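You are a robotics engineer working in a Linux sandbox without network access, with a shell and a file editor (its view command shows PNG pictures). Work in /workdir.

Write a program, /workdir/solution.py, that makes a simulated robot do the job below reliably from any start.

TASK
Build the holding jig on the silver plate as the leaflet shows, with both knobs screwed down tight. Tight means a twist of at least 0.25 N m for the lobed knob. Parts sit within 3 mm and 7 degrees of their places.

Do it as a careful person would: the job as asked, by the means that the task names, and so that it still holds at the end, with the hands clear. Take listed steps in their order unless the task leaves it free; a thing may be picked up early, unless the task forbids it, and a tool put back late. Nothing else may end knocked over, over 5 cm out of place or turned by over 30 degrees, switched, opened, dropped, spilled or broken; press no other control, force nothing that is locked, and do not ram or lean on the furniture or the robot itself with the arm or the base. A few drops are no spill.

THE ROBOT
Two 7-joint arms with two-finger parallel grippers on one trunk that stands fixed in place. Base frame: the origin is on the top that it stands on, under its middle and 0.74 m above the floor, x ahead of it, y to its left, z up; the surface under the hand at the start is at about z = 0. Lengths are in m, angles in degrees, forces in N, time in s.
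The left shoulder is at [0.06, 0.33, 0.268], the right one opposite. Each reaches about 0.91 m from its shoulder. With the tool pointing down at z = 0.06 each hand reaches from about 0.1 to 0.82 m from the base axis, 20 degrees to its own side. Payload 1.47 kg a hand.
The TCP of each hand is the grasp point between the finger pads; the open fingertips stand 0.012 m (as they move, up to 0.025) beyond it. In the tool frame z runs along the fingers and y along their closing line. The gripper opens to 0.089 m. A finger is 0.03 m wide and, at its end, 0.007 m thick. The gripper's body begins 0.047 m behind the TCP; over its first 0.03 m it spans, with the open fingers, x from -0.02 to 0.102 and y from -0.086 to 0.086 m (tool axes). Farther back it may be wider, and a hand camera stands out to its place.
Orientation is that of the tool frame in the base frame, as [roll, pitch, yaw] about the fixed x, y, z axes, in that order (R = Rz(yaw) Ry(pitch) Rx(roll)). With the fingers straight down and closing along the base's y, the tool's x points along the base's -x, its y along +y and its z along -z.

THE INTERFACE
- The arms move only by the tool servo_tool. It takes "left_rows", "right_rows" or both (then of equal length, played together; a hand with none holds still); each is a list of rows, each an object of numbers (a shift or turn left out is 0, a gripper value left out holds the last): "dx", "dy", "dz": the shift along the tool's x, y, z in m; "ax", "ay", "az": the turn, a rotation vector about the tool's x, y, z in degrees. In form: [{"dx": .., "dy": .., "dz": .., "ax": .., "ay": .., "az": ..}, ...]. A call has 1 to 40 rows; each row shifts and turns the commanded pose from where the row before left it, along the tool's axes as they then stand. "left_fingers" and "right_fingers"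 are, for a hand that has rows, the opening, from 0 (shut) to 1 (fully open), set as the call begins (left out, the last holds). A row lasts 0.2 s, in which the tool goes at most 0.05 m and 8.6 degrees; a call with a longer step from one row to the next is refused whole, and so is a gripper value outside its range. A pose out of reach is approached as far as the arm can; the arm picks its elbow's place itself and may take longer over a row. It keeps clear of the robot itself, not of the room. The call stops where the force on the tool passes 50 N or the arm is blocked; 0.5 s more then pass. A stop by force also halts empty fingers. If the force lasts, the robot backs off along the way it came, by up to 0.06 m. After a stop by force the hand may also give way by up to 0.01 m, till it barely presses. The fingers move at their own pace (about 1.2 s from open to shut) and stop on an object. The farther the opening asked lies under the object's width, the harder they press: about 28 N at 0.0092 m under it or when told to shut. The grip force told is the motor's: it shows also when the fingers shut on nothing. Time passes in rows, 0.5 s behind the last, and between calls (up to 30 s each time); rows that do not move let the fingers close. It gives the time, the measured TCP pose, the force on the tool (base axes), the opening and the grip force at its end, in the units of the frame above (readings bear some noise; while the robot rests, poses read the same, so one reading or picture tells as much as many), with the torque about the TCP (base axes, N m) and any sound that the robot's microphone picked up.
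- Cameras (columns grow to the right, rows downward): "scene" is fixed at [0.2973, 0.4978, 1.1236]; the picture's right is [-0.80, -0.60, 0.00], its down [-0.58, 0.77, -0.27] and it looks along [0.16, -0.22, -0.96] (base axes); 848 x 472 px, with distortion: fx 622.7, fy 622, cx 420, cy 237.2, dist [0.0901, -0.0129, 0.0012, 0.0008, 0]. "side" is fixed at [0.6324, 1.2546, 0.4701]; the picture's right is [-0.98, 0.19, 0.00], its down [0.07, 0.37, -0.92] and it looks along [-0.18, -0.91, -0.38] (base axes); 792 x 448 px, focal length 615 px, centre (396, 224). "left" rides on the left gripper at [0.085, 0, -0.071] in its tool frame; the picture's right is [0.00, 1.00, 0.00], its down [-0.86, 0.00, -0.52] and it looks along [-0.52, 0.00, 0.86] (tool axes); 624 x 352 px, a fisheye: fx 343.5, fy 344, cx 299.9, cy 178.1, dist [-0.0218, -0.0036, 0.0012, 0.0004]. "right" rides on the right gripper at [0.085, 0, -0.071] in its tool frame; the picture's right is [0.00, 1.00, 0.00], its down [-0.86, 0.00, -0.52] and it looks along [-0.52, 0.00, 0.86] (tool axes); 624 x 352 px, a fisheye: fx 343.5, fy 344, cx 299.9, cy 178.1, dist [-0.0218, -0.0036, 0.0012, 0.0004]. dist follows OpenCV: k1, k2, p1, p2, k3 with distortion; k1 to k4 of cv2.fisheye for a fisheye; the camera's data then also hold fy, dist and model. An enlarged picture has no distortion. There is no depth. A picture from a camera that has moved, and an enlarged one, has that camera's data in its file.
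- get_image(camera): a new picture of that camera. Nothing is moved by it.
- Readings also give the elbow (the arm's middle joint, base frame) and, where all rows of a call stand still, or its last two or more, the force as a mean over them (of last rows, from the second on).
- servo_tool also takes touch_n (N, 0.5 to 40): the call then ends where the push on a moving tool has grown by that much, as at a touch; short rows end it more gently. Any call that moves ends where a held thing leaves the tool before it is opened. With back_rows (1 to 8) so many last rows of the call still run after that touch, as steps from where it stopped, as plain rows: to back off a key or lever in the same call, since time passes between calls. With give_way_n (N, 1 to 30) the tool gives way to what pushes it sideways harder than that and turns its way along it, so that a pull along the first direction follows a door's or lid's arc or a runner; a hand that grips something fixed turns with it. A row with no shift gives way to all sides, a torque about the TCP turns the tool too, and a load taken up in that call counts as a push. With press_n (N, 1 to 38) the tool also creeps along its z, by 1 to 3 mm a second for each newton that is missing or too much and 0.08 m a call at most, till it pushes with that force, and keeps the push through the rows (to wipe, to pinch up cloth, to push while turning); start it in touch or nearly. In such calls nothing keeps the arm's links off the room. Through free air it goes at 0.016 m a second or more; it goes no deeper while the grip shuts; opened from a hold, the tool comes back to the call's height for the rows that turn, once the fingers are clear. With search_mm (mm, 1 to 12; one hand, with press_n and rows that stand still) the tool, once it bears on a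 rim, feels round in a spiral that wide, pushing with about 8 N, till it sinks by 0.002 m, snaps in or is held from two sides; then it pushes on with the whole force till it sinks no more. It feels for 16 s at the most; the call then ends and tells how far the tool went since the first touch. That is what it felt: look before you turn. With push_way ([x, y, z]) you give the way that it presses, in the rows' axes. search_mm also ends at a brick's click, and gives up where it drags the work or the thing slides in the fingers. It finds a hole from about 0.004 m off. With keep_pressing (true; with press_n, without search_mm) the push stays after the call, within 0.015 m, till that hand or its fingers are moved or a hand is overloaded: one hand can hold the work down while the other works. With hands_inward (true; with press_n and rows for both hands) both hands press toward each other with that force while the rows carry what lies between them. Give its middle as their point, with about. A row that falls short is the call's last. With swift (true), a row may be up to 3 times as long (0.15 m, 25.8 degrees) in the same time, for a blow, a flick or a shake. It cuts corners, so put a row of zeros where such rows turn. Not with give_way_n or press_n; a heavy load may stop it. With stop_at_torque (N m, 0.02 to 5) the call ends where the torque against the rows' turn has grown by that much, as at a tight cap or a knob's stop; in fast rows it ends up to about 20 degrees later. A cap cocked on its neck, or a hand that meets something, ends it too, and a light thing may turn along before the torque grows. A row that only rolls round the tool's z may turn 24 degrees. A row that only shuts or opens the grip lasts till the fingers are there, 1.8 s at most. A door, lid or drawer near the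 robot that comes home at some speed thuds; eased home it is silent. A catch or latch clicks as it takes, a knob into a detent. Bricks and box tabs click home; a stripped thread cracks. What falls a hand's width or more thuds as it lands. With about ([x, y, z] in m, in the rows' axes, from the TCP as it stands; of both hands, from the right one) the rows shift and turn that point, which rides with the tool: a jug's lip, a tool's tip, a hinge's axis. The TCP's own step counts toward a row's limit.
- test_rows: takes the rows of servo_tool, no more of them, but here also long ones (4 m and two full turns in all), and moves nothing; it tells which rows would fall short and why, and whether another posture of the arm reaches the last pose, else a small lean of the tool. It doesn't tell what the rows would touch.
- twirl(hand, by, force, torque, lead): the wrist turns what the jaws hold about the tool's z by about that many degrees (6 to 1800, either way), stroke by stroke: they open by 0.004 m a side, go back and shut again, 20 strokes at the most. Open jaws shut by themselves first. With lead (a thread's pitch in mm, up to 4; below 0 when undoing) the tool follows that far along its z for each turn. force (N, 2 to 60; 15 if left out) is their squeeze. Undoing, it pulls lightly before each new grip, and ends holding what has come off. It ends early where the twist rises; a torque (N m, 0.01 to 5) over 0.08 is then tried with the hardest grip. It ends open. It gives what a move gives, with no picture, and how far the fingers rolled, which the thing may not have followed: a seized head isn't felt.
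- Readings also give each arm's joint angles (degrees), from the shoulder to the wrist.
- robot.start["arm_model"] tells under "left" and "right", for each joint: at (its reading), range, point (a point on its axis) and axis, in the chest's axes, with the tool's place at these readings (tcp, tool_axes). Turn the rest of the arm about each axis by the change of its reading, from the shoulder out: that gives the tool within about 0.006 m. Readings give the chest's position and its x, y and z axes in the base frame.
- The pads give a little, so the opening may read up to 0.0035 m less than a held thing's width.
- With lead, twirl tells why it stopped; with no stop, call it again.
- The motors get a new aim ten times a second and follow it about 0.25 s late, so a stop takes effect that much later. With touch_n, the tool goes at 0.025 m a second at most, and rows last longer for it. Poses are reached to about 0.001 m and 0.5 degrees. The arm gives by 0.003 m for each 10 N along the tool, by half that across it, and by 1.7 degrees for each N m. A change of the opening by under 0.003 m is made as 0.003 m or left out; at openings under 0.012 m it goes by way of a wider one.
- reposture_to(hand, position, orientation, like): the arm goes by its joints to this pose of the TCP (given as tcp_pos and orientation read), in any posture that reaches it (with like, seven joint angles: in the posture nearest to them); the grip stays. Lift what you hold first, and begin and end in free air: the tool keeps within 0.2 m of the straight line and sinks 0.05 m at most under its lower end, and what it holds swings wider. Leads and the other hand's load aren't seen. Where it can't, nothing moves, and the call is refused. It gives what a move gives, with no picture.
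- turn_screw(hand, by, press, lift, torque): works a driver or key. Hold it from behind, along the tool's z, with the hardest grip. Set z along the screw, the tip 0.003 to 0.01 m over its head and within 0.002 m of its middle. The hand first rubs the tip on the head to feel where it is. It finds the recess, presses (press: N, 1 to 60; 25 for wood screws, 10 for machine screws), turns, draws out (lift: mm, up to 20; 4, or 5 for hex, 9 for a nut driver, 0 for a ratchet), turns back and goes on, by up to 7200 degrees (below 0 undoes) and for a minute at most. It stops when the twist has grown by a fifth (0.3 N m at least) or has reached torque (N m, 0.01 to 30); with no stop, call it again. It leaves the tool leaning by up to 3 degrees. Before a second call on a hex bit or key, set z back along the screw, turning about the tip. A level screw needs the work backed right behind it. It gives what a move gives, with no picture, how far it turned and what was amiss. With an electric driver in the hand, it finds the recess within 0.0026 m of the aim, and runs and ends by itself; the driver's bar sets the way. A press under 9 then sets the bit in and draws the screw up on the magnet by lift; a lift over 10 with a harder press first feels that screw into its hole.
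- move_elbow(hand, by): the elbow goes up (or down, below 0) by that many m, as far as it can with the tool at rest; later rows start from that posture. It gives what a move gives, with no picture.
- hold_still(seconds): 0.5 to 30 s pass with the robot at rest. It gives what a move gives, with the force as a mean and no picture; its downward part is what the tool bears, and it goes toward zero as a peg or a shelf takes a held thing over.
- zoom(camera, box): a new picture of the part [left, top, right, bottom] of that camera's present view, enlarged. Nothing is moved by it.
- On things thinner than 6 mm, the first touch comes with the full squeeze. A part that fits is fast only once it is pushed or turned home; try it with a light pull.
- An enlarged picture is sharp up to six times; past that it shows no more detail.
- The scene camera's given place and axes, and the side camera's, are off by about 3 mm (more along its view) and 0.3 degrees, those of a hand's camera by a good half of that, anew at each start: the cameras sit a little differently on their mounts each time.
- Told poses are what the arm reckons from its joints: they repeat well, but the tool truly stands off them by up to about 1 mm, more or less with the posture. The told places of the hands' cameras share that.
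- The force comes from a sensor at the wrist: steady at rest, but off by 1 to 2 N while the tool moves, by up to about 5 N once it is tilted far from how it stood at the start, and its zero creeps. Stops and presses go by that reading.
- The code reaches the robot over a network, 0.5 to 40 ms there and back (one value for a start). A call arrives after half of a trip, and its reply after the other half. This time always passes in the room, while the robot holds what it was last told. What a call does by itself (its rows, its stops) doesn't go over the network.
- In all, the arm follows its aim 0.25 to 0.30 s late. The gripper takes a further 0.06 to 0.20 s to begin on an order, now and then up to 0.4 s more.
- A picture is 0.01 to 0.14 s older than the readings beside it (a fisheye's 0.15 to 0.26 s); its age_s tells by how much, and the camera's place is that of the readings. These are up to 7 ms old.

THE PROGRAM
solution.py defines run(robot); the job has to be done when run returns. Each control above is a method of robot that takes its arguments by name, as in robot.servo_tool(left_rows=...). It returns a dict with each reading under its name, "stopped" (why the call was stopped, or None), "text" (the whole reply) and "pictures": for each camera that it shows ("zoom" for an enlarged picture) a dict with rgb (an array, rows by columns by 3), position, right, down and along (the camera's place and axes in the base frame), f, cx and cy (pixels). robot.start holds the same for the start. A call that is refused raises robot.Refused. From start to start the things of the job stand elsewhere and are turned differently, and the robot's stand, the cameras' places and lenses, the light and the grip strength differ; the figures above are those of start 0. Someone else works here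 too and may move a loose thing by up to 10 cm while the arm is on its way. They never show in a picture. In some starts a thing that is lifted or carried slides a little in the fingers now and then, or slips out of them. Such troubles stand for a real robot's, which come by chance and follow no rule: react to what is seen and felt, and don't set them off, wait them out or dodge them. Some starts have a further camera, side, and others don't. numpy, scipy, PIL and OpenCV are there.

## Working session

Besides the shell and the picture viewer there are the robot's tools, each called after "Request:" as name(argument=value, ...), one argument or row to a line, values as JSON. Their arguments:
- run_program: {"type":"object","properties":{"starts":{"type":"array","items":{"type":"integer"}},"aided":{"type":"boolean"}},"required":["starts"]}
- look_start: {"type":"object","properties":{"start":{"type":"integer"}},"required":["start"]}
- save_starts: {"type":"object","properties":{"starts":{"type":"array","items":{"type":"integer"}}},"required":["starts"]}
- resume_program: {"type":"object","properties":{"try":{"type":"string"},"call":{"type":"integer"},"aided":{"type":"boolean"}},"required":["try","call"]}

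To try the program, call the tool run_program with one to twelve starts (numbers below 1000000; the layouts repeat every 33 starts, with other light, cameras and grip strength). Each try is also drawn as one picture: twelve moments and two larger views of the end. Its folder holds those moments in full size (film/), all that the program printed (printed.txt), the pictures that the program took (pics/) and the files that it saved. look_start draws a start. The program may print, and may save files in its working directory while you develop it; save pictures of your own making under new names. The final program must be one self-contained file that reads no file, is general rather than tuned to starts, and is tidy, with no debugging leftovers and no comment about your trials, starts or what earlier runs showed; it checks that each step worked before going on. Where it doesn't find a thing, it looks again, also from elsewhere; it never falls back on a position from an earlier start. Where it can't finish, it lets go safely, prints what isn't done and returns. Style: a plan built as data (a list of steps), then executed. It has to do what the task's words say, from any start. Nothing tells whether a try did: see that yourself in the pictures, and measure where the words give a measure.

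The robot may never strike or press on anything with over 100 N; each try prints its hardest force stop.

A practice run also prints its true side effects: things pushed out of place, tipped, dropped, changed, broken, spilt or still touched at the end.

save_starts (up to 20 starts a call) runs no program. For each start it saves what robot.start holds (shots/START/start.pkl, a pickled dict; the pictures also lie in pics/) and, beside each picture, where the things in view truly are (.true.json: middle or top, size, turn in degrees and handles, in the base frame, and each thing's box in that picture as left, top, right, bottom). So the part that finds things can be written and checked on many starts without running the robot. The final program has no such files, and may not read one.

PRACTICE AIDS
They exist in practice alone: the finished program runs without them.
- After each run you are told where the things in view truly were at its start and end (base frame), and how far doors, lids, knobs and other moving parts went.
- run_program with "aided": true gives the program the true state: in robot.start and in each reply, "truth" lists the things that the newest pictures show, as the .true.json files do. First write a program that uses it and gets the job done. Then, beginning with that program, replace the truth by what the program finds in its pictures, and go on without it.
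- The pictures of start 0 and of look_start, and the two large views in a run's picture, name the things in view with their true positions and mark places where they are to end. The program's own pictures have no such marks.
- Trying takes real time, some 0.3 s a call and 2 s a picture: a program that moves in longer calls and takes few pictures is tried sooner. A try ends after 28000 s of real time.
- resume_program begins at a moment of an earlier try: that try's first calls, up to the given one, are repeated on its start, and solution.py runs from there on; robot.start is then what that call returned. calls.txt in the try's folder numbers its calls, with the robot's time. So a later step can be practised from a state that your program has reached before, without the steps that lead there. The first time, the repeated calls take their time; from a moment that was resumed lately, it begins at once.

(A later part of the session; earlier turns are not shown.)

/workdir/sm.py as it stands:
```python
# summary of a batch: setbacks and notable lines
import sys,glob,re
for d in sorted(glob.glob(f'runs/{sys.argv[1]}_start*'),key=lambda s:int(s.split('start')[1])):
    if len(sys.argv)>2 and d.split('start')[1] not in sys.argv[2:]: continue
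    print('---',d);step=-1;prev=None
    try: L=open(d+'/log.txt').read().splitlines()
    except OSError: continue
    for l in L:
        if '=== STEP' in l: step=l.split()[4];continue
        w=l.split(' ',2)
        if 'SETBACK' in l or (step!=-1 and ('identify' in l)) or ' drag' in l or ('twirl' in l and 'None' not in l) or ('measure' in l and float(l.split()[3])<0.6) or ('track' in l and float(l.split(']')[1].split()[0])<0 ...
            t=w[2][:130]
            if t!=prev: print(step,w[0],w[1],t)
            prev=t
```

Request:
run_program(
  starts=[99,101,111,112,113,114,115,116,117,184,137,138],
  aided=true,
)

```text
start 99: the program ran to its end; ended at 1353 s after 463 calls; force stops 0; side effects: none; picture: runs/019_start99/film.png
truly, at the start (base frame, m): jig plate middle [0.454, 0.338, 0.06], turned -135.0 degrees; riser block middle [0.687, 0.341, 0.021], turned 110.0 degrees; load cell middle [0.725, 0.416, 0.016], turned -133.0 degrees; rest pad middle [0.567, 0.542, 0.029], turned -137.0 degrees; probe holder middle [0.831, 0.449, 0.017], turned 58.0 degrees; touch probe middle [0.635, 0.518, 0.041], turned -137.0 degrees; stop post middle [0.591, 0.477, 0.047], turned -137.0 degrees; clamp tower middle [0.783, 0.566, 0.057], turned -137.0 degrees; clamp arm middle [0.744, 0.619, 0.032], turned -137.0 degrees; brass washer middle [0.696, 0.662, 0.032], turned -137.0 degrees; riser block middle [0.263, -0.071, 0.021], turned 138.0 degrees; load cell middle [0.362, 0.018, 0.016], turned -37.0 degrees; rest pad middle [0.121, 0.115, 0.029], turned -138.0 degrees; probe holder middle [0.305, -0.063, 0.017], turned 6.0 degrees; touch probe middle [0.188, 0.09, 0.041], turned -138.0 degrees; stop post middle [0.144, 0.05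, 0.047], turned -138.0 degrees
truly, at the end (base frame, m): jig plate middle [0.454, 0.338, 0.06], turned -135.0 degrees; riser block middle [0.498, 0.356, 0.028], turned 45.0 degrees; load cell middle [0.498, 0.356, 0.055], turned -37.0 degrees; rest pad middle [0.498, 0.355, 0.07], turned 97.0 degrees; probe holder middle [0.382, 0.348, 0.033], turned -135.0 degrees; touch probe middle [0.452, 0.402, 0.069], turned 149.0 degrees; stop post middle [0.536, 0.319, 0.043], turned -163.0 degrees; clamp tower middle [0.392, 0.25, 0.053], turned 45.0 degrees; clamp arm middle [0.404, 0.263, 0.093], turned 45.0 degrees; brass washer middle [0.537, 0.396, 0.105], turned -121.0 degrees; riser block middle [0.436, 0.294, 0.028], turned -135.0 degrees; load cell middle [0.436, 0.294, 0.055], turned 50.0 degrees; rest pad middle [0.436, 0.293, 0.07], turned -165.0 degrees; probe holder middle [0.444, 0.41, 0.033], turned -135.0 degrees; touch probe middle [0.389, 0.34, 0.069], turned 15.0 degrees; stop post middle [0.473, 0.256, 0.043], turned -59.0 degrees
left stop post: done.
right stop post: done.
left riser block: done.
right riser block: done.
left load cell: done.
right load cell: the move was stopped in row 7 (left hand): the held thing left the tool.
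right load cell: the arm fell short of its goal.
right load cell: the arm fell short of its goal.
right load cell: the arm fell short of its goal.
right load cell: the arm fell short of its goal.
right load cell: the arm fell short of its goal.
right load cell: the arm fell short of its goal.
right load cell: done.
left rest pad: done.
right rest pad: done.
left probe holder: the move was stopped in row 22 (left hand): the held thing left the tool.
left probe holder: done.
right probe holder: the move was stopped in row 32 (left hand): the held thing left the tool.
right probe holder: done.
left touch probe: done.
right touch probe: done.
left clamp tower: done.
right clamp tower: done.
left clamp arm: done.
right clamp arm: done.
left brass washer: done.
right brass washer: done.
left lobed knob: done.
right lobed knob: done.

start 101: the program ran to its end; ended at 1109 s after 371 calls; force stops 0; side effects: none; picture: runs/019_start101/film.png
truly, at the start (base frame, m): jig plate middle [0.454, 0.338, 0.06], turned -135.0 degrees; riser block middle [0.677, 0.339, 0.021], turned 67.0 degrees; load cell middle [0.742, 0.443, 0.016], turned -46.0 degrees; rest pad middle [0.564, 0.531, 0.029], turned -135.0 degrees; probe holder middle [0.861, 0.481, 0.017], turned 90.0 degrees; touch probe middle [0.632, 0.509, 0.041], turned -135.0 degrees; stop post middle [0.59, 0.467, 0.047], turned -135.0 degrees; clamp tower middle [0.779, 0.562, 0.057], turned -135.0 degrees; clamp arm middle [0.737, 0.614, 0.032], turned -135.0 degrees; brass washer middle [0.688, 0.655, 0.032], turned -135.0 degrees; riser block middle [0.296, -0.041, 0.021], turned 122.0 degrees; load cell middle [0.25, 0.127, 0.029], turned -135.0 degrees; rest pad middle [0.136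, 0.104, 0.029], turned -135.0 degrees; probe holder middle [0.344, 0.057, 0.023], turned -136.0 degrees; touch probe middle [0.205, 0.082, 0.041], turned -135.0 degrees; stop post middle [0.163, 0.04, 0.047], turned -135.0 degrees
truly, at the end (base frame, m): jig plate middle [0.454, 0.338, 0.06], turned -135.0 degrees; riser block middle [0.498, 0.356, 0.028], turned 45.0 degrees; load cell middle [0.499, 0.357, 0.055], turned 44.0 degrees; rest pad middle [0.499, 0.357, 0.07], turned 180.0 degrees; probe holder middle [0.382, 0.348, 0.033], turned -135.0 degrees; touch probe middle [0.452, 0.403, 0.069], turned -105.0 degrees; stop post middle [0.536, 0.319, 0.043], turned -132.0 degrees; clamp tower middle [0.392, 0.251, 0.053], turned 45.0 degrees; clamp arm middle [0.405, 0.263, 0.093], turned 45.0 degrees; brass washer middle [0.537, 0.395, 0.105], turned -120.0 degrees; riser block middle [0.436, 0.294, 0.028], turned 45.0 degrees; load cell middle [0.436, 0.294, 0.055], turned -45.0 degrees; rest pad middle [0.437, 0.294, 0.07], turned 15.0 degrees; probe holder middle [0.444, 0.41, 0.033], turned -135.0 degrees; touch probe middle [0.39, 0.341, 0.069], turned 14.0 degrees; stop post middle [0.473, 0.256, 0.043], turned -14.0 degrees
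left stop post: done.
right stop post: done.
left riser block: done.
right riser block: done.
left load cell: done.
right load cell: done.
left rest pad: done.
right rest pad: done.
left probe holder: done.
right probe holder: done.
left touch probe: done.
right touch probe: done.
left clamp tower: done.
right clamp tower: done.
left clamp arm: done.
right clamp arm: done.
left brass washer: done.
right brass washer: done.
left lobed knob: done.
right lobed knob: done.

start 111: the program ran to its end; ended at 1254 s after 427 calls; force stops 0; side effects: none; picture: runs/019_start111/film.png
truly, at the start (base frame, m): jig plate middle [0.454, 0.338, 0.06], turned -135.0 degrees; riser block middle [0.692, 0.384, 0.021], turned -9.0 degrees; load cell middle [0.666, 0.567, 0.029], turned -137.0 degrees; rest pad middle [0.552, 0.548, 0.029], turned -137.0 degrees; probe holder middle [0.834, 0.421, 0.017], turned 33.0 degrees; touch probe middle [0.619, 0.524, 0.041], turned -137.0 degrees; stop post middle [0.576, 0.483, 0.047], turned -137.0 degrees; clamp tower middle [0.768, 0.571, 0.057], turned -137.0 degrees; clamp arm middle [0.728, 0.625, 0.032], turned -137.0 degrees; brass washer middle [0.68, 0.668, 0.032], turned -137.0 degrees; riser block middle [0.34, 0.018, 0.021], turned -49.0 degrees; load cell middle [0.305, -0.023, 0.016], turned -160.0 degrees; rest pad middle [0.124, 0.11, 0.029], turned -129.0 degrees; probe holder middle [0.277, 0.093, 0.037], turned -129.0 degrees; touch probe middle [0.194, 0.095, 0.041], turned -129.0 degrees; stop post middle [0.156, 0.048, 0.047], turned -129.0 degrees
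truly, at the end (base frame, m): jig plate middle [0.454, 0.338, 0.06], turned -135.0 degrees; riser block middle [0.436, 0.294, 0.028], turned -134.0 degrees; load cell middle [0.499, 0.357, 0.055], turned 147.0 degrees; rest pad middle [0.499, 0.357, 0.07], turned -165.0 degrees; probe holder middle [0.382, 0.348, 0.033], turned -135.0 degrees; touch probe middle [0.452, 0.403, 0.069], turned -166.0 degrees; stop post middle [0.536, 0.319, 0.043], turned -122.0 degrees; clamp tower middle [0.392, 0.25, 0.053], turned 45.0 degrees; clamp arm middle [0.405, 0.263, 0.093], turned 45.0 degrees; brass washer middle [0.538, 0.396, 0.105], turned -120.0 degrees; riser block middle [0.498, 0.356, 0.028], turned -135.0 degrees; load cell middle [0.436, 0.294, 0.055], turned 68.0 degrees; rest pad middle [0.437, 0.295, 0.07], turned -163.0 degrees; probe holder middle [0.444, 0.41, 0.033], turned -135.0 degrees; touch probe middle [0.389, 0.341, 0.069], turned 34.0 degrees; stop post middle [0.473, 0.257, 0.043], turned -32.0 degrees
left stop post: done.
right stop post: done.
left riser block: the fingers did not close on the riser block.
left riser block: done.
right riser block: done.
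left load cell: done.
right load cell: done.
left rest pad: done.
right rest pad: done.
left probe holder: done.
right probe holder: the probe holder lies where it cannot be grasped.
right probe holder: done.
left touch probe: done.
right touch probe: done.
left clamp tower: the move was stopped in row 7 (left hand): the held thing left the tool.
left clamp tower: done.
right clamp tower: done.
left clamp arm: done.
right clamp arm: done.
left brass washer: done.
right brass washer: done.
left lobed knob: done.
right lobed knob: done.

start 112: the program ran to its end; ended at 1013 s after 335 calls; force stops 0; side effects: none; picture: runs/019_start112/film.png
truly, at the start (base frame, m): jig plate middle [0.501, 0.33, 0.06], turned 140.0 degrees; riser block middle [0.678, 0.452, 0.032], turned -127.0 degrees; load cell middle [0.794, 0.439, 0.016], turned -19.0 degrees; rest pad middle [0.579, 0.533, 0.029], turned -127.0 degrees; probe holder middle [0.732, 0.521, 0.037], turned -127.0 degrees; touch probe middle [0.65, 0.52, 0.041], turned -127.0 degrees; stop post middle [0.613, 0.472, 0.047], turned -127.0 degrees; clamp tower middle [0.788, 0.592, 0.057], turned -127.0 degrees; clamp arm middle [0.74, 0.638, 0.032], turned -127.0 degrees; brass washer middle [0.686, 0.672, 0.032], turned -127.0 degrees; riser block middle [0.235, -0.069, 0.021], turned -135.0 degrees; load cell middle [0.234, 0.142, 0.029], turned -138.0 degrees; rest pad middle [0.12, 0.125, 0.029], turned -138.0 degrees; probe holder middle [0.379, -0.017, 0.017], turned 4.0 degrees; touch probe middle [0.187, 0.1, 0.041], turned -138.0 degrees; stop post middle [0.143, 0.059, 0.047], turned -138.0 degrees
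truly, at the end (base frame, m): jig plate middle [0.501, 0.33, 0.06], turned 140.0 degrees; riser block middle [0.524, 0.288, 0.028], turned 140.0 degrees; load cell middle [0.457, 0.344, 0.055], turned 34.0 degrees; rest pad middle [0.525, 0.288, 0.07], turned -175.0 degrees; probe holder middle [0.573, 0.346, 0.033], turned 140.0 degrees; touch probe middle [0.566, 0.338, 0.069], turned 7.0 degrees; stop post middle [0.49, 0.248, 0.043], turned 172.0 degrees; clamp tower middle [0.409, 0.385, 0.053], turned -40.0 degrees; clamp arm middle [0.423, 0.374, 0.093], turned -40.0 degrees; brass washer middle [0.566, 0.252, 0.105], turned 170.0 degrees; riser block middle [0.456, 0.345, 0.028], turned -40.0 degrees; load cell middle [0.524, 0.288, 0.055], turned -131.0 degrees; rest pad middle [0.457, 0.344, 0.07], turned -56.0 degrees; probe holder middle [0.506, 0.403, 0.033], turned 140.0 degrees; touch probe middle [0.498, 0.395, 0.069], turned -51.0 degrees; stop post middle [0.422, 0.304, 0.043], turned -147.0 degrees
left stop post: done.
right stop post: done.
left riser block: done.
right riser block: done.
left load cell: done.
right load cell: done.
left rest pad: done.
right rest pad: done.
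left probe holder: done.
right probe holder: done.
left touch probe: done.
right touch probe: done.
left clamp tower: done.
right clamp tower: done.
left clamp arm: done.
right clamp arm: done.
left brass washer: done.
right brass washer: done.
left lobed knob: done.
right lobed knob: done.

start 113: the program ran to its end; ended at 1016 s after 341 calls; force stops 0; side effects: none; picture: runs/019_start113/film.png
truly, at the start (base frame, m): jig plate middle [0.454, 0.338, 0.06], turned -135.0 degrees; riser block middle [0.712, 0.373, 0.021], turned -127.0 degrees; load cell middle [0.685, 0.543, 0.029], turned -139.0 degrees; rest pad middle [0.571, 0.529, 0.029], turned -139.0 degrees; probe holder middle [0.719, 0.486, 0.037], turned -139.0 degrees; touch probe middle [0.638, 0.502, 0.041], turned -139.0 degrees; stop post middle [0.592, 0.462, 0.047], turned -139.0 degrees; clamp tower middle [0.788, 0.543, 0.057], turned -139.0 degrees; clamp arm middle [0.75, 0.598, 0.032], turned -139.0 degrees; brass washer middle [0.704, 0.643, 0.032], turned -139.0 degrees; riser block middle [0.197, -0.005, 0.032], turned -136.0 degrees; load cell middle [0.337, 0.033, 0.016], turned 37.0 degrees; rest pad middle [0.111, 0.091, 0.029], turned -136.0 degrees; probe holder middle [0.319, -0.062, 0.017], turned 103.0 degrees; touch probe middle [0.179, 0.067, 0.041], turned -136.0 degrees; stop post middle [0.136, 0.026, 0.047], turned -136.0 degrees
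truly, at the end (base frame, m): jig plate middle [0.454, 0.338, 0.06], turned -135.0 degrees; riser block middle [0.498, 0.356, 0.028], turned 45.0 degrees; load cell middle [0.498, 0.356, 0.055], turned -89.0 degrees; rest pad middle [0.498, 0.357, 0.07], turned -30.0 degrees; probe holder middle [0.444, 0.41, 0.033], turned -135.0 degrees; touch probe middle [0.451, 0.402, 0.069], turned -148.0 degrees; stop post middle [0.535, 0.319, 0.043], turned -106.0 degrees; clamp tower middle [0.392, 0.251, 0.053], turned 45.0 degrees; clamp arm middle [0.404, 0.263, 0.093], turned 45.0 degrees; brass washer middle [0.538, 0.396, 0.105], turned -136.0 degrees; riser block middle [0.436, 0.294, 0.028], turned -135.0 degrees; load cell middle [0.436, 0.294, 0.055], turned 117.0 degrees; rest pad middle [0.436, 0.295, 0.07], turned 32.0 degrees; probe holder middle [0.382, 0.348, 0.033], turned -135.0 degrees; touch probe middle [0.389, 0.34, 0.069], turned 34.0 degrees; stop post middle [0.473, 0.257, 0.043], turned -58.0 degrees
left stop post: done.
right stop post: done.
left riser block: done.
right riser block: done.
left load cell: done.
right load cell: done.
left rest pad: done.
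right rest pad: done.
left probe holder: done.
right probe holder: done.
left touch probe: done.
right touch probe: done.
left clamp tower: done.
right clamp tower: done.
left clamp arm: done.
right clamp arm: done.
left brass washer: done.
right brass washer: done.
left lobed knob: done.
right lobed knob: done.

start 114: the program ran to its end; ended at 1111 s after 384 calls; force stops 0; side effects: none; picture: runs/019_start114/film.png
truly, at the start (base frame, m): jig plate middle [0.454, 0.338, 0.06], turned -135.0 degrees; riser block middle [0.759, 0.409, 0.021], turned -136.0 degrees; load cell middle [0.665, 0.35, 0.016], turned -26.0 degrees; rest pad middle [0.555, 0.539, 0.029], turned -139.0 degrees; probe holder middle [0.704, 0.497, 0.037], turned -139.0 degrees; touch probe middle [0.622, 0.512, 0.041], turned -139.0 degrees; stop post middle [0.577, 0.473, 0.047], turned -139.0 degrees; clamp tower middle [0.772, 0.555, 0.057], turned -139.0 degrees; clamp arm middle [0.734, 0.61, 0.032], turned -139.0 degrees; brass washer middle [0.688, 0.655, 0.032], turned -139.0 degrees; riser block middle [0.32, -0.024, 0.021], turned 149.0 degrees; load cell middle [0.356, 0.052, 0.016], turned 40.0 degrees; rest pad middle [0.117, 0.094, 0.029], turned -133.0 degrees; probe holder middle [0.271, -0.024, 0.017], turned 165.0 degrees; touch probe middle [0.186, 0.074, 0.041], turned -133.0 degrees; stop post middle [0.145, 0.03, 0.047], turned -133.0 degrees
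truly, at the end (base frame, m): jig plate middle [0.454, 0.338, 0.06], turned -135.0 degrees; riser block middle [0.498, 0.356, 0.028], turned 45.0 degrees; load cell middle [0.499, 0.356, 0.055], turned -22.0 degrees; rest pad middle [0.499, 0.356, 0.07], turned -165.0 degrees; probe holder middle [0.444, 0.41, 0.033], turned -135.0 degrees; touch probe middle [0.452, 0.402, 0.069], turned -78.0 degrees; stop post middle [0.536, 0.319, 0.043], turned -34.0 degrees; clamp tower middle [0.392, 0.25, 0.053], turned 45.0 degrees; clamp arm middle [0.405, 0.263, 0.093], turned 44.0 degrees; brass washer middle [0.538, 0.395, 0.105], turned -120.0 degrees; riser block middle [0.436, 0.294, 0.028], turned 45.0 degrees; load cell middle [0.436, 0.294, 0.055], turned 79.0 degrees; rest pad middle [0.437, 0.294, 0.07], turned 36.0 degrees; probe holder middle [0.382, 0.348, 0.033], turned -135.0 degrees; touch probe middle [0.39, 0.341, 0.069], turned 76.0 degrees; stop post middle [0.474, 0.257, 0.043], turned -43.0 degrees
left stop post: done.
right stop post: done.
left riser block: done.
right riser block: done.
left load cell: done.
right load cell: done.
left rest pad: done.
right rest pad: the fingers did not close on the rest pad.
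right rest pad: done.
left probe holder: done.
right probe holder: done.
left touch probe: done.
right touch probe: done.
left clamp tower: done.
right clamp tower: done.
left clamp arm: done.
right clamp arm: done.
left brass washer: done.
right brass washer: done.
left lobed knob: done.
right lobed knob: done.

start 115: the program ran to its end; ended at 1196 s after 392 calls; force stops 0; side effects: none; picture: runs/019_start115/film.png
truly, at the start (base frame, m): jig plate middle [0.454, 0.338, 0.06], turned -135.0 degrees; riser block middle [0.802, 0.46, 0.021], turned 32.0 degrees; load cell middle [0.68, 0.571, 0.029], turned -138.0 degrees; rest pad middle [0.566, 0.554, 0.029], turned -138.0 degrees; probe holder middle [0.634, 0.348, 0.017], turned -59.0 degrees; touch probe middle [0.633, 0.529, 0.041], turned -138.0 degrees; stop post middle [0.588, 0.489, 0.047], turned -138.0 degrees; clamp tower middle [0.782, 0.573, 0.057], turned -138.0 degrees; clamp arm middle [0.744, 0.628, 0.032], turned -138.0 degrees; brass washer middle [0.697, 0.672, 0.032], turned -138.0 degrees; riser block middle [0.274, -0.059, 0.021], turned -109.0 degrees; load cell middle [0.358, 0.01, 0.016], turned -120.0 degrees; rest pad middle [0.112, 0.133, 0.029], turned -142.0 degrees; probe holder middle [0.258, 0.084, 0.037], turned -142.0 degrees; touch probe middle [0.177, 0.103, 0.041], turned -142.0 degrees; stop post middle [0.13, 0.066, 0.047], turned -142.0 degrees
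truly, at the end (base frame, m): jig plate middle [0.454, 0.338, 0.06], turned -135.0 degrees; riser block middle [0.436, 0.294, 0.028], turned -135.0 degrees; load cell middle [0.499, 0.356, 0.055], turned -59.0 degrees; rest pad middle [0.499, 0.356, 0.07], turned -15.0 degrees; probe holder middle [0.382, 0.348, 0.033], turned -135.0 degrees; touch probe middle [0.452, 0.402, 0.069], turned -33.0 degrees; stop post middle [0.536, 0.319, 0.043], turned -119.0 degrees; clamp tower middle [0.392, 0.25, 0.053], turned 45.0 degrees; clamp arm middle [0.405, 0.263, 0.093], turned 45.0 degrees; brass washer middle [0.537, 0.395, 0.105], turned -122.0 degrees; riser block middle [0.498, 0.356, 0.028], turned 45.0 degrees; load cell middle [0.436, 0.295, 0.055], turned -86.0 degrees; rest pad middle [0.437, 0.295, 0.07], turned 31.0 degrees; probe holder middle [0.444, 0.41, 0.033], turned -135.0 degrees; touch probe middle [0.39, 0.341, 0.069], turned 147.0 degrees; stop post middle [0.474, 0.257, 0.043], turned 16.0 degrees
left stop post: done.
right stop post: done.
left riser block: the riser block would not go in.
left riser block: the riser block would not go in.
left riser block: done.
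right riser block: done.
left load cell: done.
right load cell: done.
left rest pad: done.
right rest pad: done.
left probe holder: done.
right probe holder: done.
left touch probe: done.
right touch probe: the move was stopped in row 4 (left hand): the held thing left the tool.
right touch probe: done.
left clamp tower: done.
right clamp tower: done.
left clamp arm: done.
right clamp arm: done.
left brass washer: done.
right brass washer: done.
left lobed knob: done.
right lobed knob: done.

start 116: the program ran to its end; ended at 1135 s after 367 calls; force stops 0; side effects: none; picture: runs/019_start116/film.png
truly, at the start (base frame, m): jig plate middle [0.454, 0.338, 0.06], turned -135.0 degrees; riser block middle [0.644, 0.437, 0.032], turned -135.0 degrees; load cell middle [0.717, 0.406, 0.016], turned -4.0 degrees; rest pad middle [0.556, 0.53, 0.029], turned -135.0 degrees; probe holder middle [0.837, 0.428, 0.017], turned 29.0 degrees; touch probe middle [0.624, 0.508, 0.041], turned -135.0 degrees; stop post middle [0.582, 0.465, 0.047], turned -135.0 degrees; clamp tower middle [0.77, 0.562, 0.057], turned -135.0 degrees; clamp arm middle [0.729, 0.614, 0.032], turned -135.0 degrees; brass washer middle [0.679, 0.655, 0.032], turned -135.0 degrees; riser block middle [0.269, -0.07, 0.021], turned -114.0 degrees; load cell middle [0.289, -0.009, 0.016], turned -27.0 degrees; rest pad middle [0.115, 0.104, 0.029], turned -133.0 degrees; probe holder middle [0.267, 0.078, 0.037], turned -133.0 degrees; touch probe middle [0.185, 0.085, 0.041], turned -133.0 degrees; stop post middle [0.144, 0.041, 0.047], turned -133.0 degrees
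truly, at the end (base frame, m): jig plate middle [0.454, 0.338, 0.06], turned -135.0 degrees; riser block middle [0.498, 0.356, 0.028], turned 45.0 degrees; load cell middle [0.498, 0.356, 0.055], turned 12.0 degrees; rest pad middle [0.499, 0.356, 0.07], turned -165.0 degrees; probe holder middle [0.382, 0.348, 0.033], turned -136.0 degrees; touch probe middle [0.451, 0.402, 0.069], turned -177.0 degrees; stop post middle [0.536, 0.319, 0.043], turned -107.0 degrees; clamp tower middle [0.392, 0.251, 0.053], turned 45.0 degrees; clamp arm middle [0.405, 0.263, 0.093], turned 45.0 degrees; brass washer middle [0.538, 0.396, 0.105], turned -135.0 degrees; riser block middle [0.436, 0.294, 0.028], turned 45.0 degrees; load cell middle [0.436, 0.294, 0.055], turned -14.0 degrees; rest pad middle [0.437, 0.294, 0.07], turned 15.0 degrees; probe holder middle [0.444, 0.41, 0.033], turned -135.0 degrees; touch probe middle [0.389, 0.34, 0.069], turned 33.0 degrees; stop post middle [0.473, 0.256, 0.043], turned -44.0 degrees
left stop post: done.
right stop post: done.
left riser block: done.
right riser block: done.
left load cell: done.
right load cell: done.
left rest pad: done.
right rest pad: done.
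left probe holder: done.
right probe holder: the probe holder lies where it cannot be grasped.
right probe holder: done.
left touch probe: done.
right touch probe: done.
left clamp tower: done.
right clamp tower: done.
left clamp arm: done.
right clamp arm: done.
left brass washer: done.
right brass washer: done.
left lobed knob: done.
right lobed knob: done.

start 117: the program ran to its end; ended at 1451 s after 483 calls; force stops 0; side effects: none; picture: runs/019_start117/film.png
truly, at the start (base frame, m): jig plate middle [0.454, 0.338, 0.06], turned -135.0 degrees; riser block middle [0.668, 0.455, 0.032], turned -132.0 degrees; load cell middle [0.764, 0.431, 0.016], turned 64.0 degrees; rest pad middle [0.575, 0.544, 0.029], turned -132.0 degrees; probe holder middle [0.761, 0.478, 0.017], turned -88.0 degrees; touch probe middle [0.645, 0.525, 0.041], turned -132.0 degrees; stop post middle [0.605, 0.481, 0.047], turned -132.0 degrees; clamp tower middle [0.788, 0.586, 0.057], turned -132.0 degrees; clamp arm middle [0.744, 0.636, 0.032], turned -132.0 degrees; brass washer middle [0.693, 0.675, 0.032], turned -132.0 degrees; riser block middle [0.364, 0.047, 0.021], turned -125.0 degrees; load cell middle [0.253, -0.074, 0.016], turned 116.0 degrees; rest pad middle [0.136, 0.104, 0.029], turned -135.0 degrees; probe holder middle [0.297, -0.043, 0.017], turned -58.0 degrees; touch probe middle [0.205, 0.082, 0.041], turned -135.0 degrees; stop post middle [0.163, 0.04, 0.047], turned -135.0 degrees
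truly, at the end (base frame, m): jig plate middle [0.454, 0.338, 0.06], turned -135.0 degrees; riser block middle [0.498, 0.356, 0.028], turned 45.0 degrees; load cell middle [0.436, 0.295, 0.055], turned -22.0 degrees; rest pad middle [0.499, 0.357, 0.07], turned -15.0 degrees; probe holder middle [0.382, 0.348, 0.033], turned -135.0 degrees; touch probe middle [0.452, 0.402, 0.069], turned -164.0 degrees; stop post middle [0.536, 0.319, 0.043], turned -122.0 degrees; clamp tower middle [0.392, 0.25, 0.053], turned 45.0 degrees; clamp arm middle [0.53, 0.388, 0.093], turned -135.0 degrees; brass washer middle [0.537, 0.396, 0.105], turned -121.0 degrees; riser block middle [0.436, 0.295, 0.028], turned 45.0 degrees; load cell middle [0.499, 0.357, 0.055], turned 142.0 degrees; rest pad middle [0.436, 0.295, 0.07], turned 16.0 degrees; probe holder middle [0.444, 0.41, 0.033], turned -135.0 degrees; touch probe middle [0.389, 0.341, 0.069], turned 15.0 degrees; stop post middle [0.473, 0.256, 0.043], turned 41.0 degrees
left stop post: done.
right stop post: done.
left riser block: done.
right riser block: done.
left load cell: done.
right load cell: done.
left rest pad: done.
right rest pad: done.
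left probe holder: done.
right probe holder: the move was stopped in row 7 (left hand): the held thing left the tool.
right probe holder: the move was stopped in row 5 (left hand): the held thing left the tool.
right probe holder: done.
left touch probe: done.
right touch probe: done.
left clamp tower: done.
right clamp tower: done.
left clamp arm: the fingers did not close on the clamp arm.
left clamp arm: done.
right clamp arm: done.
left brass washer: done.
right brass washer: done.
left lobed knob: the move was stopped in row 8 (left hand): the held thing left the tool.
left lobed knob: done.
right lobed knob: done.

start 184: the program ran to its end; ended at 1316 s after 423 calls; force stops 0; side effects: none; picture: runs/019_start184/film.png
truly, at the start (base frame, m): jig plate middle [0.454, 0.338, 0.06], turned -135.0 degrees; riser block middle [0.766, 0.412, 0.021], turned 122.0 degrees; load cell middle [0.699, 0.379, 0.016], turned 178.0 degrees; rest pad middle [0.56, 0.551, 0.029], turned -135.0 degrees; probe holder middle [0.804, 0.533, 0.017], turned -169.0 degrees; touch probe middle [0.628, 0.529, 0.041], turned -135.0 degrees; stop post middle [0.585, 0.487, 0.047], turned -135.0 degrees; clamp tower middle [0.775, 0.581, 0.057], turned -135.0 degrees; clamp arm middle [0.734, 0.633, 0.032], turned -135.0 degrees; brass washer middle [0.685, 0.675, 0.032], turned -135.0 degrees; riser block middle [0.195, 0.008, 0.032], turned -138.0 degrees; load cell middle [0.251, -0.063, 0.016], turned 72.0 degrees; rest pad middle [0.113, 0.107, 0.029], turned -138.0 degrees; probe holder middle [0.384, -0.003, 0.017], turned 77.0 degrees; touch probe middle [0.18, 0.081, 0.041], turned -138.0 degrees; stop post middle [0.135, 0.041, 0.047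], turned -138.0 degrees
truly, at the end (base frame, m): jig plate middle [0.454, 0.338, 0.06], turned -135.0 degrees; riser block middle [0.498, 0.356, 0.028], turned 45.0 degrees; load cell middle [0.499, 0.356, 0.055], turned 171.0 degrees; rest pad middle [0.499, 0.356, 0.07], turned -15.0 degrees; probe holder middle [0.382, 0.348, 0.033], turned -136.0 degrees; touch probe middle [0.451, 0.403, 0.069], turned -133.0 degrees; stop post middle [0.536, 0.319, 0.043], turned -104.0 degrees; clamp tower middle [0.392, 0.251, 0.053], turned 45.0 degrees; clamp arm middle [0.405, 0.263, 0.093], turned 44.0 degrees; brass washer middle [0.538, 0.397, 0.105], turned -120.0 degrees; riser block middle [0.436, 0.294, 0.028], turned -135.0 degrees; load cell middle [0.437, 0.295, 0.055], turned 88.0 degrees; rest pad middle [0.437, 0.295, 0.07], turned 16.0 degrees; probe holder middle [0.444, 0.41, 0.033], turned -135.0 degrees; touch probe middle [0.389, 0.341, 0.069], turned 54.0 degrees; stop post middle [0.474, 0.257, 0.043], turned -75.0 degrees
left stop post: done.
right stop post: done.
left riser block: the riser block would not go in.
left riser block: the riser block would not go in.
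left riser block: done.
right riser block: done.
left load cell: done.
right load cell: done.
left rest pad: done.
right rest pad: done.
left probe holder: done.
right probe holder: the probe holder lies where it cannot be grasped.
right probe holder: done.
left touch probe: done.
right touch probe: done.
left clamp tower: done.
right clamp tower: done.
left clamp arm: done.
right clamp arm: done.
left brass washer: done.
right brass washer: done.
left lobed knob: done.
right lobed knob: the lobed knob has not come tight.
right lobed knob: done.

start 137: the program ran to its end; ended at 1297 s after 443 calls; force stops 0; side effects: none; picture: runs/019_start137/film.png
truly, at the start (base frame, m): jig plate middle [0.433, 0.364, 0.06], turned -55.0 degrees; riser block middle [0.718, 0.375, 0.021], turned -27.0 degrees; load cell middle [0.68, 0.577, 0.029], turned -128.0 degrees; rest pad middle [0.571, 0.541, 0.029], turned -128.0 degrees; probe holder middle [0.755, 0.405, 0.017], turned -27.0 degrees; touch probe middle [0.642, 0.527, 0.041], turned -128.0 degrees; stop post middle [0.605, 0.48, 0.047], turned -128.0 degrees; clamp tower middle [0.781, 0.598, 0.057], turned -128.0 degrees; clamp arm middle [0.733, 0.644, 0.032], turned -128.0 degrees; brass washer middle [0.679, 0.679, 0.032], turned -128.0 degrees; riser block middle [0.269, -0.031, 0.021], turned 28.0 degrees; load cell middle [0.327, 0.003, 0.016], turned 145.0 degrees; rest pad middle [0.089, 0.137, 0.029], turned -145.0 degrees; probe holder middle [0.403, 0.079, 0.017], turned 161.0 degrees; touch probe middle [0.153, 0.104, 0.041], turned -145.0 degrees; stop post middle [0.104, 0.069, 0.047], turned -145.0 degrees
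truly, at the end (base frame, m): jig plate middle [0.434, 0.364, 0.06], turned -55.0 degrees; riser block middle [0.424, 0.411, 0.028], turned 125.0 degrees; load cell middle [0.424, 0.411, 0.055], turned -26.0 degrees; rest pad middle [0.424, 0.411, 0.07], turned -160.0 degrees; probe holder middle [0.411, 0.294, 0.033], turned -55.0 degrees; touch probe middle [0.37, 0.373, 0.069], turned -96.0 degrees; stop post middle [0.517, 0.369, 0.043], turned 135.0 degrees; clamp tower middle [0.509, 0.287, 0.053], turned 125.0 degrees; clamp arm middle [0.399, 0.447, 0.093], turned -55.0 degrees; brass washer middle [0.392, 0.457, 0.105], turned -41.0 degrees; riser block middle [0.474, 0.338, 0.028], turned 124.0 degrees; load cell middle [0.474, 0.338, 0.055], turned -141.0 degrees; rest pad middle [0.474, 0.338, 0.07], turned 16.0 degrees; probe holder middle [0.361, 0.367, 0.033], turned -56.0 degrees; touch probe middle [0.42, 0.3, 0.069], turned -131.0 degrees; stop post middle [0.466, 0.441, 0.043], turned 98.0 degrees
left stop post: the stop post would not go in.
left stop post: the move was stopped in row 27 (left hand): the held thing left the tool.
left stop post: the move was stopped in row 7 (left hand): the held thing left the tool.
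left stop post: done.
right stop post: done.
left riser block: done.
right riser block: done.
left load cell: done.
right load cell: done.
left rest pad: done.
right rest pad: done.
left probe holder: done.
right probe holder: done.
left touch probe: done.
right touch probe: done.
left clamp tower: done.
right clamp tower: done.
left clamp arm: the clamp arm is not where it was.
left clamp arm: done.
right clamp arm: done.
left brass washer: done.
right brass washer: done.
left lobed knob: done.
right lobed knob: done.

start 138: the program ran to its end; ended at 1096 s after 357 calls; force stops 0; side effects: none; picture: runs/019_start138/film.png
truly, at the start (base frame, m): jig plate middle [0.454, 0.338, 0.06], turned -135.0 degrees; riser block middle [0.764, 0.424, 0.021], turned -77.0 degrees; load cell middle [0.681, 0.581, 0.029], turned -131.0 degrees; rest pad middle [0.57, 0.552, 0.029], turned -131.0 degrees; probe holder middle [0.722, 0.529, 0.037], turned -131.0 degrees; touch probe middle [0.64, 0.534, 0.041], turned -131.0 degrees; stop post middle [0.6, 0.489, 0.047], turned -131.0 degrees; clamp tower middle [0.782, 0.596, 0.057], turned -131.0 degrees; clamp arm middle [0.738, 0.645, 0.032], turned -131.0 degrees; brass washer middle [0.686, 0.684, 0.032], turned -131.0 degrees; riser block middle [0.23, -0.086, 0.021], turned -37.0 degrees; load cell middle [0.249, 0.123, 0.029], turned -134.0 degrees; rest pad middle [0.136, 0.099, 0.029], turned -134.0 degrees; probe holder middle [0.398, -0.016, 0.017], turned 30.0 degrees; touch probe middle [0.205, 0.078, 0.041], turned -134.0 degrees; stop post middle [0.163, 0.035, 0.047], turned -134.0 degrees
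truly, at the end (base frame, m): jig plate middle [0.454, 0.338, 0.06], turned -135.0 degrees; riser block middle [0.498, 0.356, 0.028], turned -135.0 degrees; load cell middle [0.499, 0.357, 0.055], turned -43.0 degrees; rest pad middle [0.499, 0.357, 0.07], turned -165.0 degrees; probe holder middle [0.444, 0.411, 0.033], turned -136.0 degrees; touch probe middle [0.452, 0.403, 0.069], turned -105.0 degrees; stop post middle [0.536, 0.319, 0.043], turned -135.0 degrees; clamp tower middle [0.392, 0.25, 0.053], turned 45.0 degrees; clamp arm middle [0.404, 0.264, 0.093], turned 46.0 degrees; brass washer middle [0.537, 0.396, 0.105], turned -121.0 degrees; riser block middle [0.436, 0.294, 0.028], turned -135.0 degrees; load cell middle [0.436, 0.294, 0.055], turned -151.0 degrees; rest pad middle [0.437, 0.294, 0.07], turned 15.0 degrees; probe holder middle [0.382, 0.348, 0.033], turned -135.0 degrees; touch probe middle [0.389, 0.341, 0.069], turned 77.0 degrees; stop post middle [0.473, 0.256, 0.043], turned 14.0 degrees
left stop post: done.
right stop post: done.
left riser block: done.
right riser block: done.
left load cell: done.
right load cell: done.
left rest pad: done.
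right rest pad: done.
left probe holder: done.
right probe holder: done.
left touch probe: done.
right touch probe: done.
left clamp tower: done.
right clamp tower: done.
left clamp arm: done.
right clamp arm: done.
left brass washer: done.
right brass washer: done.
left lobed knob: done.
right lobed knob: done.
```

```bash
cd /workdir && ls && ls runs | tail -20 && wc -l src/*.py && python sm.py 019 99 | cut -c1-200 | head -80
```

```text
all.py
build.py
c1.txt
c2.txt
chain.py
devlib.py
devtail.py
dimfit.py
dump.py
dv.py
e1.py
ed.py
exp.py
jstat.py
k0.py
lint.py
meas.py
mont.py
parts_cal.py
pics
plate_cal.py
plate_cal2.py
r.npy
rect.py
resume.py
runs
shots
sm.py
solution.py
src
src_bak7
start0
t.py
t2.py
trayposes.pkl
truth.py
v
x_resume.py
x_survey.py
x_touch.py
018_start74
018_start75
018_start76
018_start77
019_start101
019_start111
019_start112
019_start113
019_start114
019_start115
019_start116
019_start117
019_start137
019_start138
019_start184
019_start99
sol_015.py
sol_016.py
sol_018.py
sol_019.py
   283 src/a_geometry.py
   218 src/b_models.py
   267 src/c_vision.py
   187 src/d_layout.py
   370 src/e_planning.py
   139 src/f_arm.py
   390 src/g_bench.py
   457 src/h_fitter.py
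  2311 total
--- runs/019_start99
5 258 #33 SETBACK load cell the move was stopped in row 7 (left hand): the held thing left the tool
5 280 #35 identify 2 load cell[426.7 141.5 74.7 y141.2 t1.8] 0.08
5 280 #35 identify 2 load cell[445.5 128.6 14.3 y-91.8 t148.6] 0.72
5 308 #36 SETBACK load cell the arm fell short of its goal
5 354 #37 laid load cell[460.0 628.1 16.0 y-89.6 t90.0] 2.42 5.36
5 377 #39 laid load cell[462.2 628.1 14.7 y178.9 t41.0] 0.93 1.67
8 475 #49 SETBACK probe holder the move was stopped in row 22 (left hand): the held thing left the tool
8 495 #51 identify 2 None 0
8 495 #51 identify 2 probe holder[203.8 421.5 16.9 y-174.5 t94.9] 0.81
8 518 #53 laid probe holder[462.0 627.6 17.2 y149.6 t95.1] 0.56 0.19
8 544 #55 laid probe holder[455.3 632.8 22.8 y178.2 t30.6] 5.00 18.35
8 560 #57 identify 2 probe holder[455.1 631.5 23.2 y177.2 t30.9] 0.75
9 611 #63 laid probe holder[462.5 628.4 16.7 y60.0 t110.0] 0.81 0.19
9 638 #65 laid probe holder[461.4 628.0 22.8 y59.8 t30.6] 0.34 0.55
9 658 #66 SETBACK probe holder the move was stopped in row 32 (left hand): the held thing left the tool
9 676 #68 identify 2 probe holder[381.6 348.7 33.3 y-135.9 t0.7] 0.80
18 1120 #98 twirl 833.22 the twist at the wrist rose to the torque asked for 8.17
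19 1149 #101 laid lobed knob[461.7 628.0 10.8 y-179.9 t0.0] 0.17 0.36
19 1339 #104 twirl 1105.19 the twist at the wrist rose to the torque asked for 7.15
```

```bash
cd /workdir && cat runs/019_start99/printed.txt | cut -c1-200 | head -60; sed -n 1,200p runs/019_start99/log.txt | cut -c1-220 | sed -n 25,75p
```

```text
left stop post: done.
right stop post: done.
left riser block: done.
right riser block: done.
left load cell: done.
right load cell: the move was stopped in row 7 (left hand): the held thing left the tool.
right load cell: the arm fell short of its goal.
right load cell: the arm fell short of its goal.
right load cell: the arm fell short of its goal.
right load cell: the arm fell short of its goal.
right load cell: the arm fell short of its goal.
right load cell: the arm fell short of its goal.
right load cell: done.
left rest pad: done.
right rest pad: done.
left probe holder: the move was stopped in row 22 (left hand): the held thing left the tool.
left probe holder: done.
right probe holder: the move was stopped in row 32 (left hand): the held thing left the tool.
right probe holder: done.
left touch probe: done.
right touch probe: done.
left clamp tower: done.
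right clamp tower: done.
left clamp arm: done.
right clamp arm: done.
left brass washer: done.
right brass washer: done.
left lobed knob: done.
right lobed knob: done.
40 #5 nest load cell[680.8 560.8 28.9 y-137.0 t0.0] 0.01
40 #5 nest rest pad[567.0 542.2 28.9 y-137.0 t0.0] 0.87
40 #5 nest probe holder[718.6 504.8 37.7 y-137.0 t0.0] 0.18
40 #5 nest touch probe[634.9 517.9 41.3 y-137.0 t0.0] 0.59
40 #5 nest clamp tower[782.7 565.9 57.1 y-137.1 t0.0] 0.78
40 #5 nest clamp arm[743.3 618.9 32.3 y-136.9 t0.0] 0.49
40 #5 nest brass washer[695.6 662.1 32.3 y-137.0 t0.0] 0.60
40 #5 nest lobed knob[631.6 602.1 33.4 y-107.1 t0.0] 0.76
40 #5 sites (734.27 415.98 0.00) (369.50 19.55 0.00) (840.01 450.33 0.00) (289.69 -67.91 0.00) (699.06 340.02 0.00) (-43.68 -314.54 0.00)
48 #7 identify 2 None 0
48 #7 identify 2 load cell[725.2 416.3 15.7 y-4.3 t0.9] 0.77
48 #7 sites (369.50 19.55 0.00) (840.01 450.33 0.00) (289.69 -67.91 0.00) (699.09 340.06 0.00) (-43.68 -314.54 0.00)
60 #9 identify 2 None 0
60 #9 identify 2 load cell[361.8 18.2 15.3 y3.9 t0.1] 0.78
60 #9 sites (840.01 450.33 0.00) (289.69 -67.91 0.00) (699.09 340.06 0.00) (-43.68 -314.54 0.00)
67 #9 follow 1.87 0.27
76 #11 identify 2 None 0
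76 #11 identify 2 probe holder[830.3 449.4 16.6 y57.5 t110.2] 0.87
76 #11 sites (289.69 -67.91 0.00) (699.09 340.06 0.00) (-43.68 -314.54 0.00)
84 #11 follow 3.53 0.42
87 #13 identify 2 None 0
87 #13 identify 2 riser block[262.6 -70.8 20.4 y138.1 t0.1] 0.79
87 #13 sites (310.75 -61.36 0.00) (699.09 340.06 0.00) (-44.52 -316.53 0.00)
97 #15 identify 2 None 0
97 #15 identify 2 probe holder[304.4 -62.9 16.3 y6.3 t110.2] 0.75
97 #15 sites (699.09 340.06 0.00) (-44.52 -316.53 0.00)
107 #17 identify 2 None 0
107 #17 identify 2 riser block[687.0 340.9 20.2 y110.6 t0.4] 0.79
107 #17 sites (-44.52 -316.53 0.00)
107 #17 === STEP 0 left stop post
107 #17 choose stop post[590.9 477.0 47.5 y-136.9 t0.0] 3.02 grasp (-0.00 0.00 55.48) 0.00 15
116 #18 track stop post[590.4 477.2 47.6 y-109.0 t0.1] 0.81 (0.53 2.13)
120 #18 grip 14.80 15 (0.53 -0.22 -0.77) (-0.30 0.20 0.20)
126 #19 sight (0.27 0.43 0.18) 0.77 0
126 #19 hold 0.71 (0.10 -0.17 0.28) 0.21 slid 0.71 (-0.33 -0.17 0.90) 0.07
130 #19 felt 1.13
133 #19 pressed 0.83 (-0.10 0.20 0.50)
136 #20 sight (-0.04 0.08 -0.00) 0.82 0
136 #20 measure 0.73 (-0.65 0.31 0.27) 0.25 0.73
136 #20 === STEP 1 right stop post
136 #20 choose stop post[143.4 49.8 47.5 y-137.9 t0.0] 3.26 grasp (-0.00 0.00 55.48) 0.00 15
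140 #21 track stop post[143.4 49.1 47.6 y146.8 t0.2] 0.78 (0.80 0.35)
145 #21 grip 14.80 15 (-0.09 -0.25 -0.66) (-0.50 0.40 0.00)
152 #22 sight (-0.13 0.11 0.17) 0.84 0
152 #22 hold 0.73 (0.16 -0.37 -0.13) 0.47 slid 0.73 (0.26 -0.44 -0.25) 0.36
157 #22 felt 0.53
159 #22 pressed 0.53 (-0.50 0.40 0.70)
162 #23 sight (-0.06 0.11 -0.00) 0.82 0
162 #23 measure 0.73 (-0.40 0.51 0.33) 0.16 0.73
162 #23 === STEP 2 left riser block
162 #23 choose riser block[687.0 340.9 20.2 y110.6 t0.4] 6.41 grasp (-5.77 0.00 46.98) 10.00 36
```

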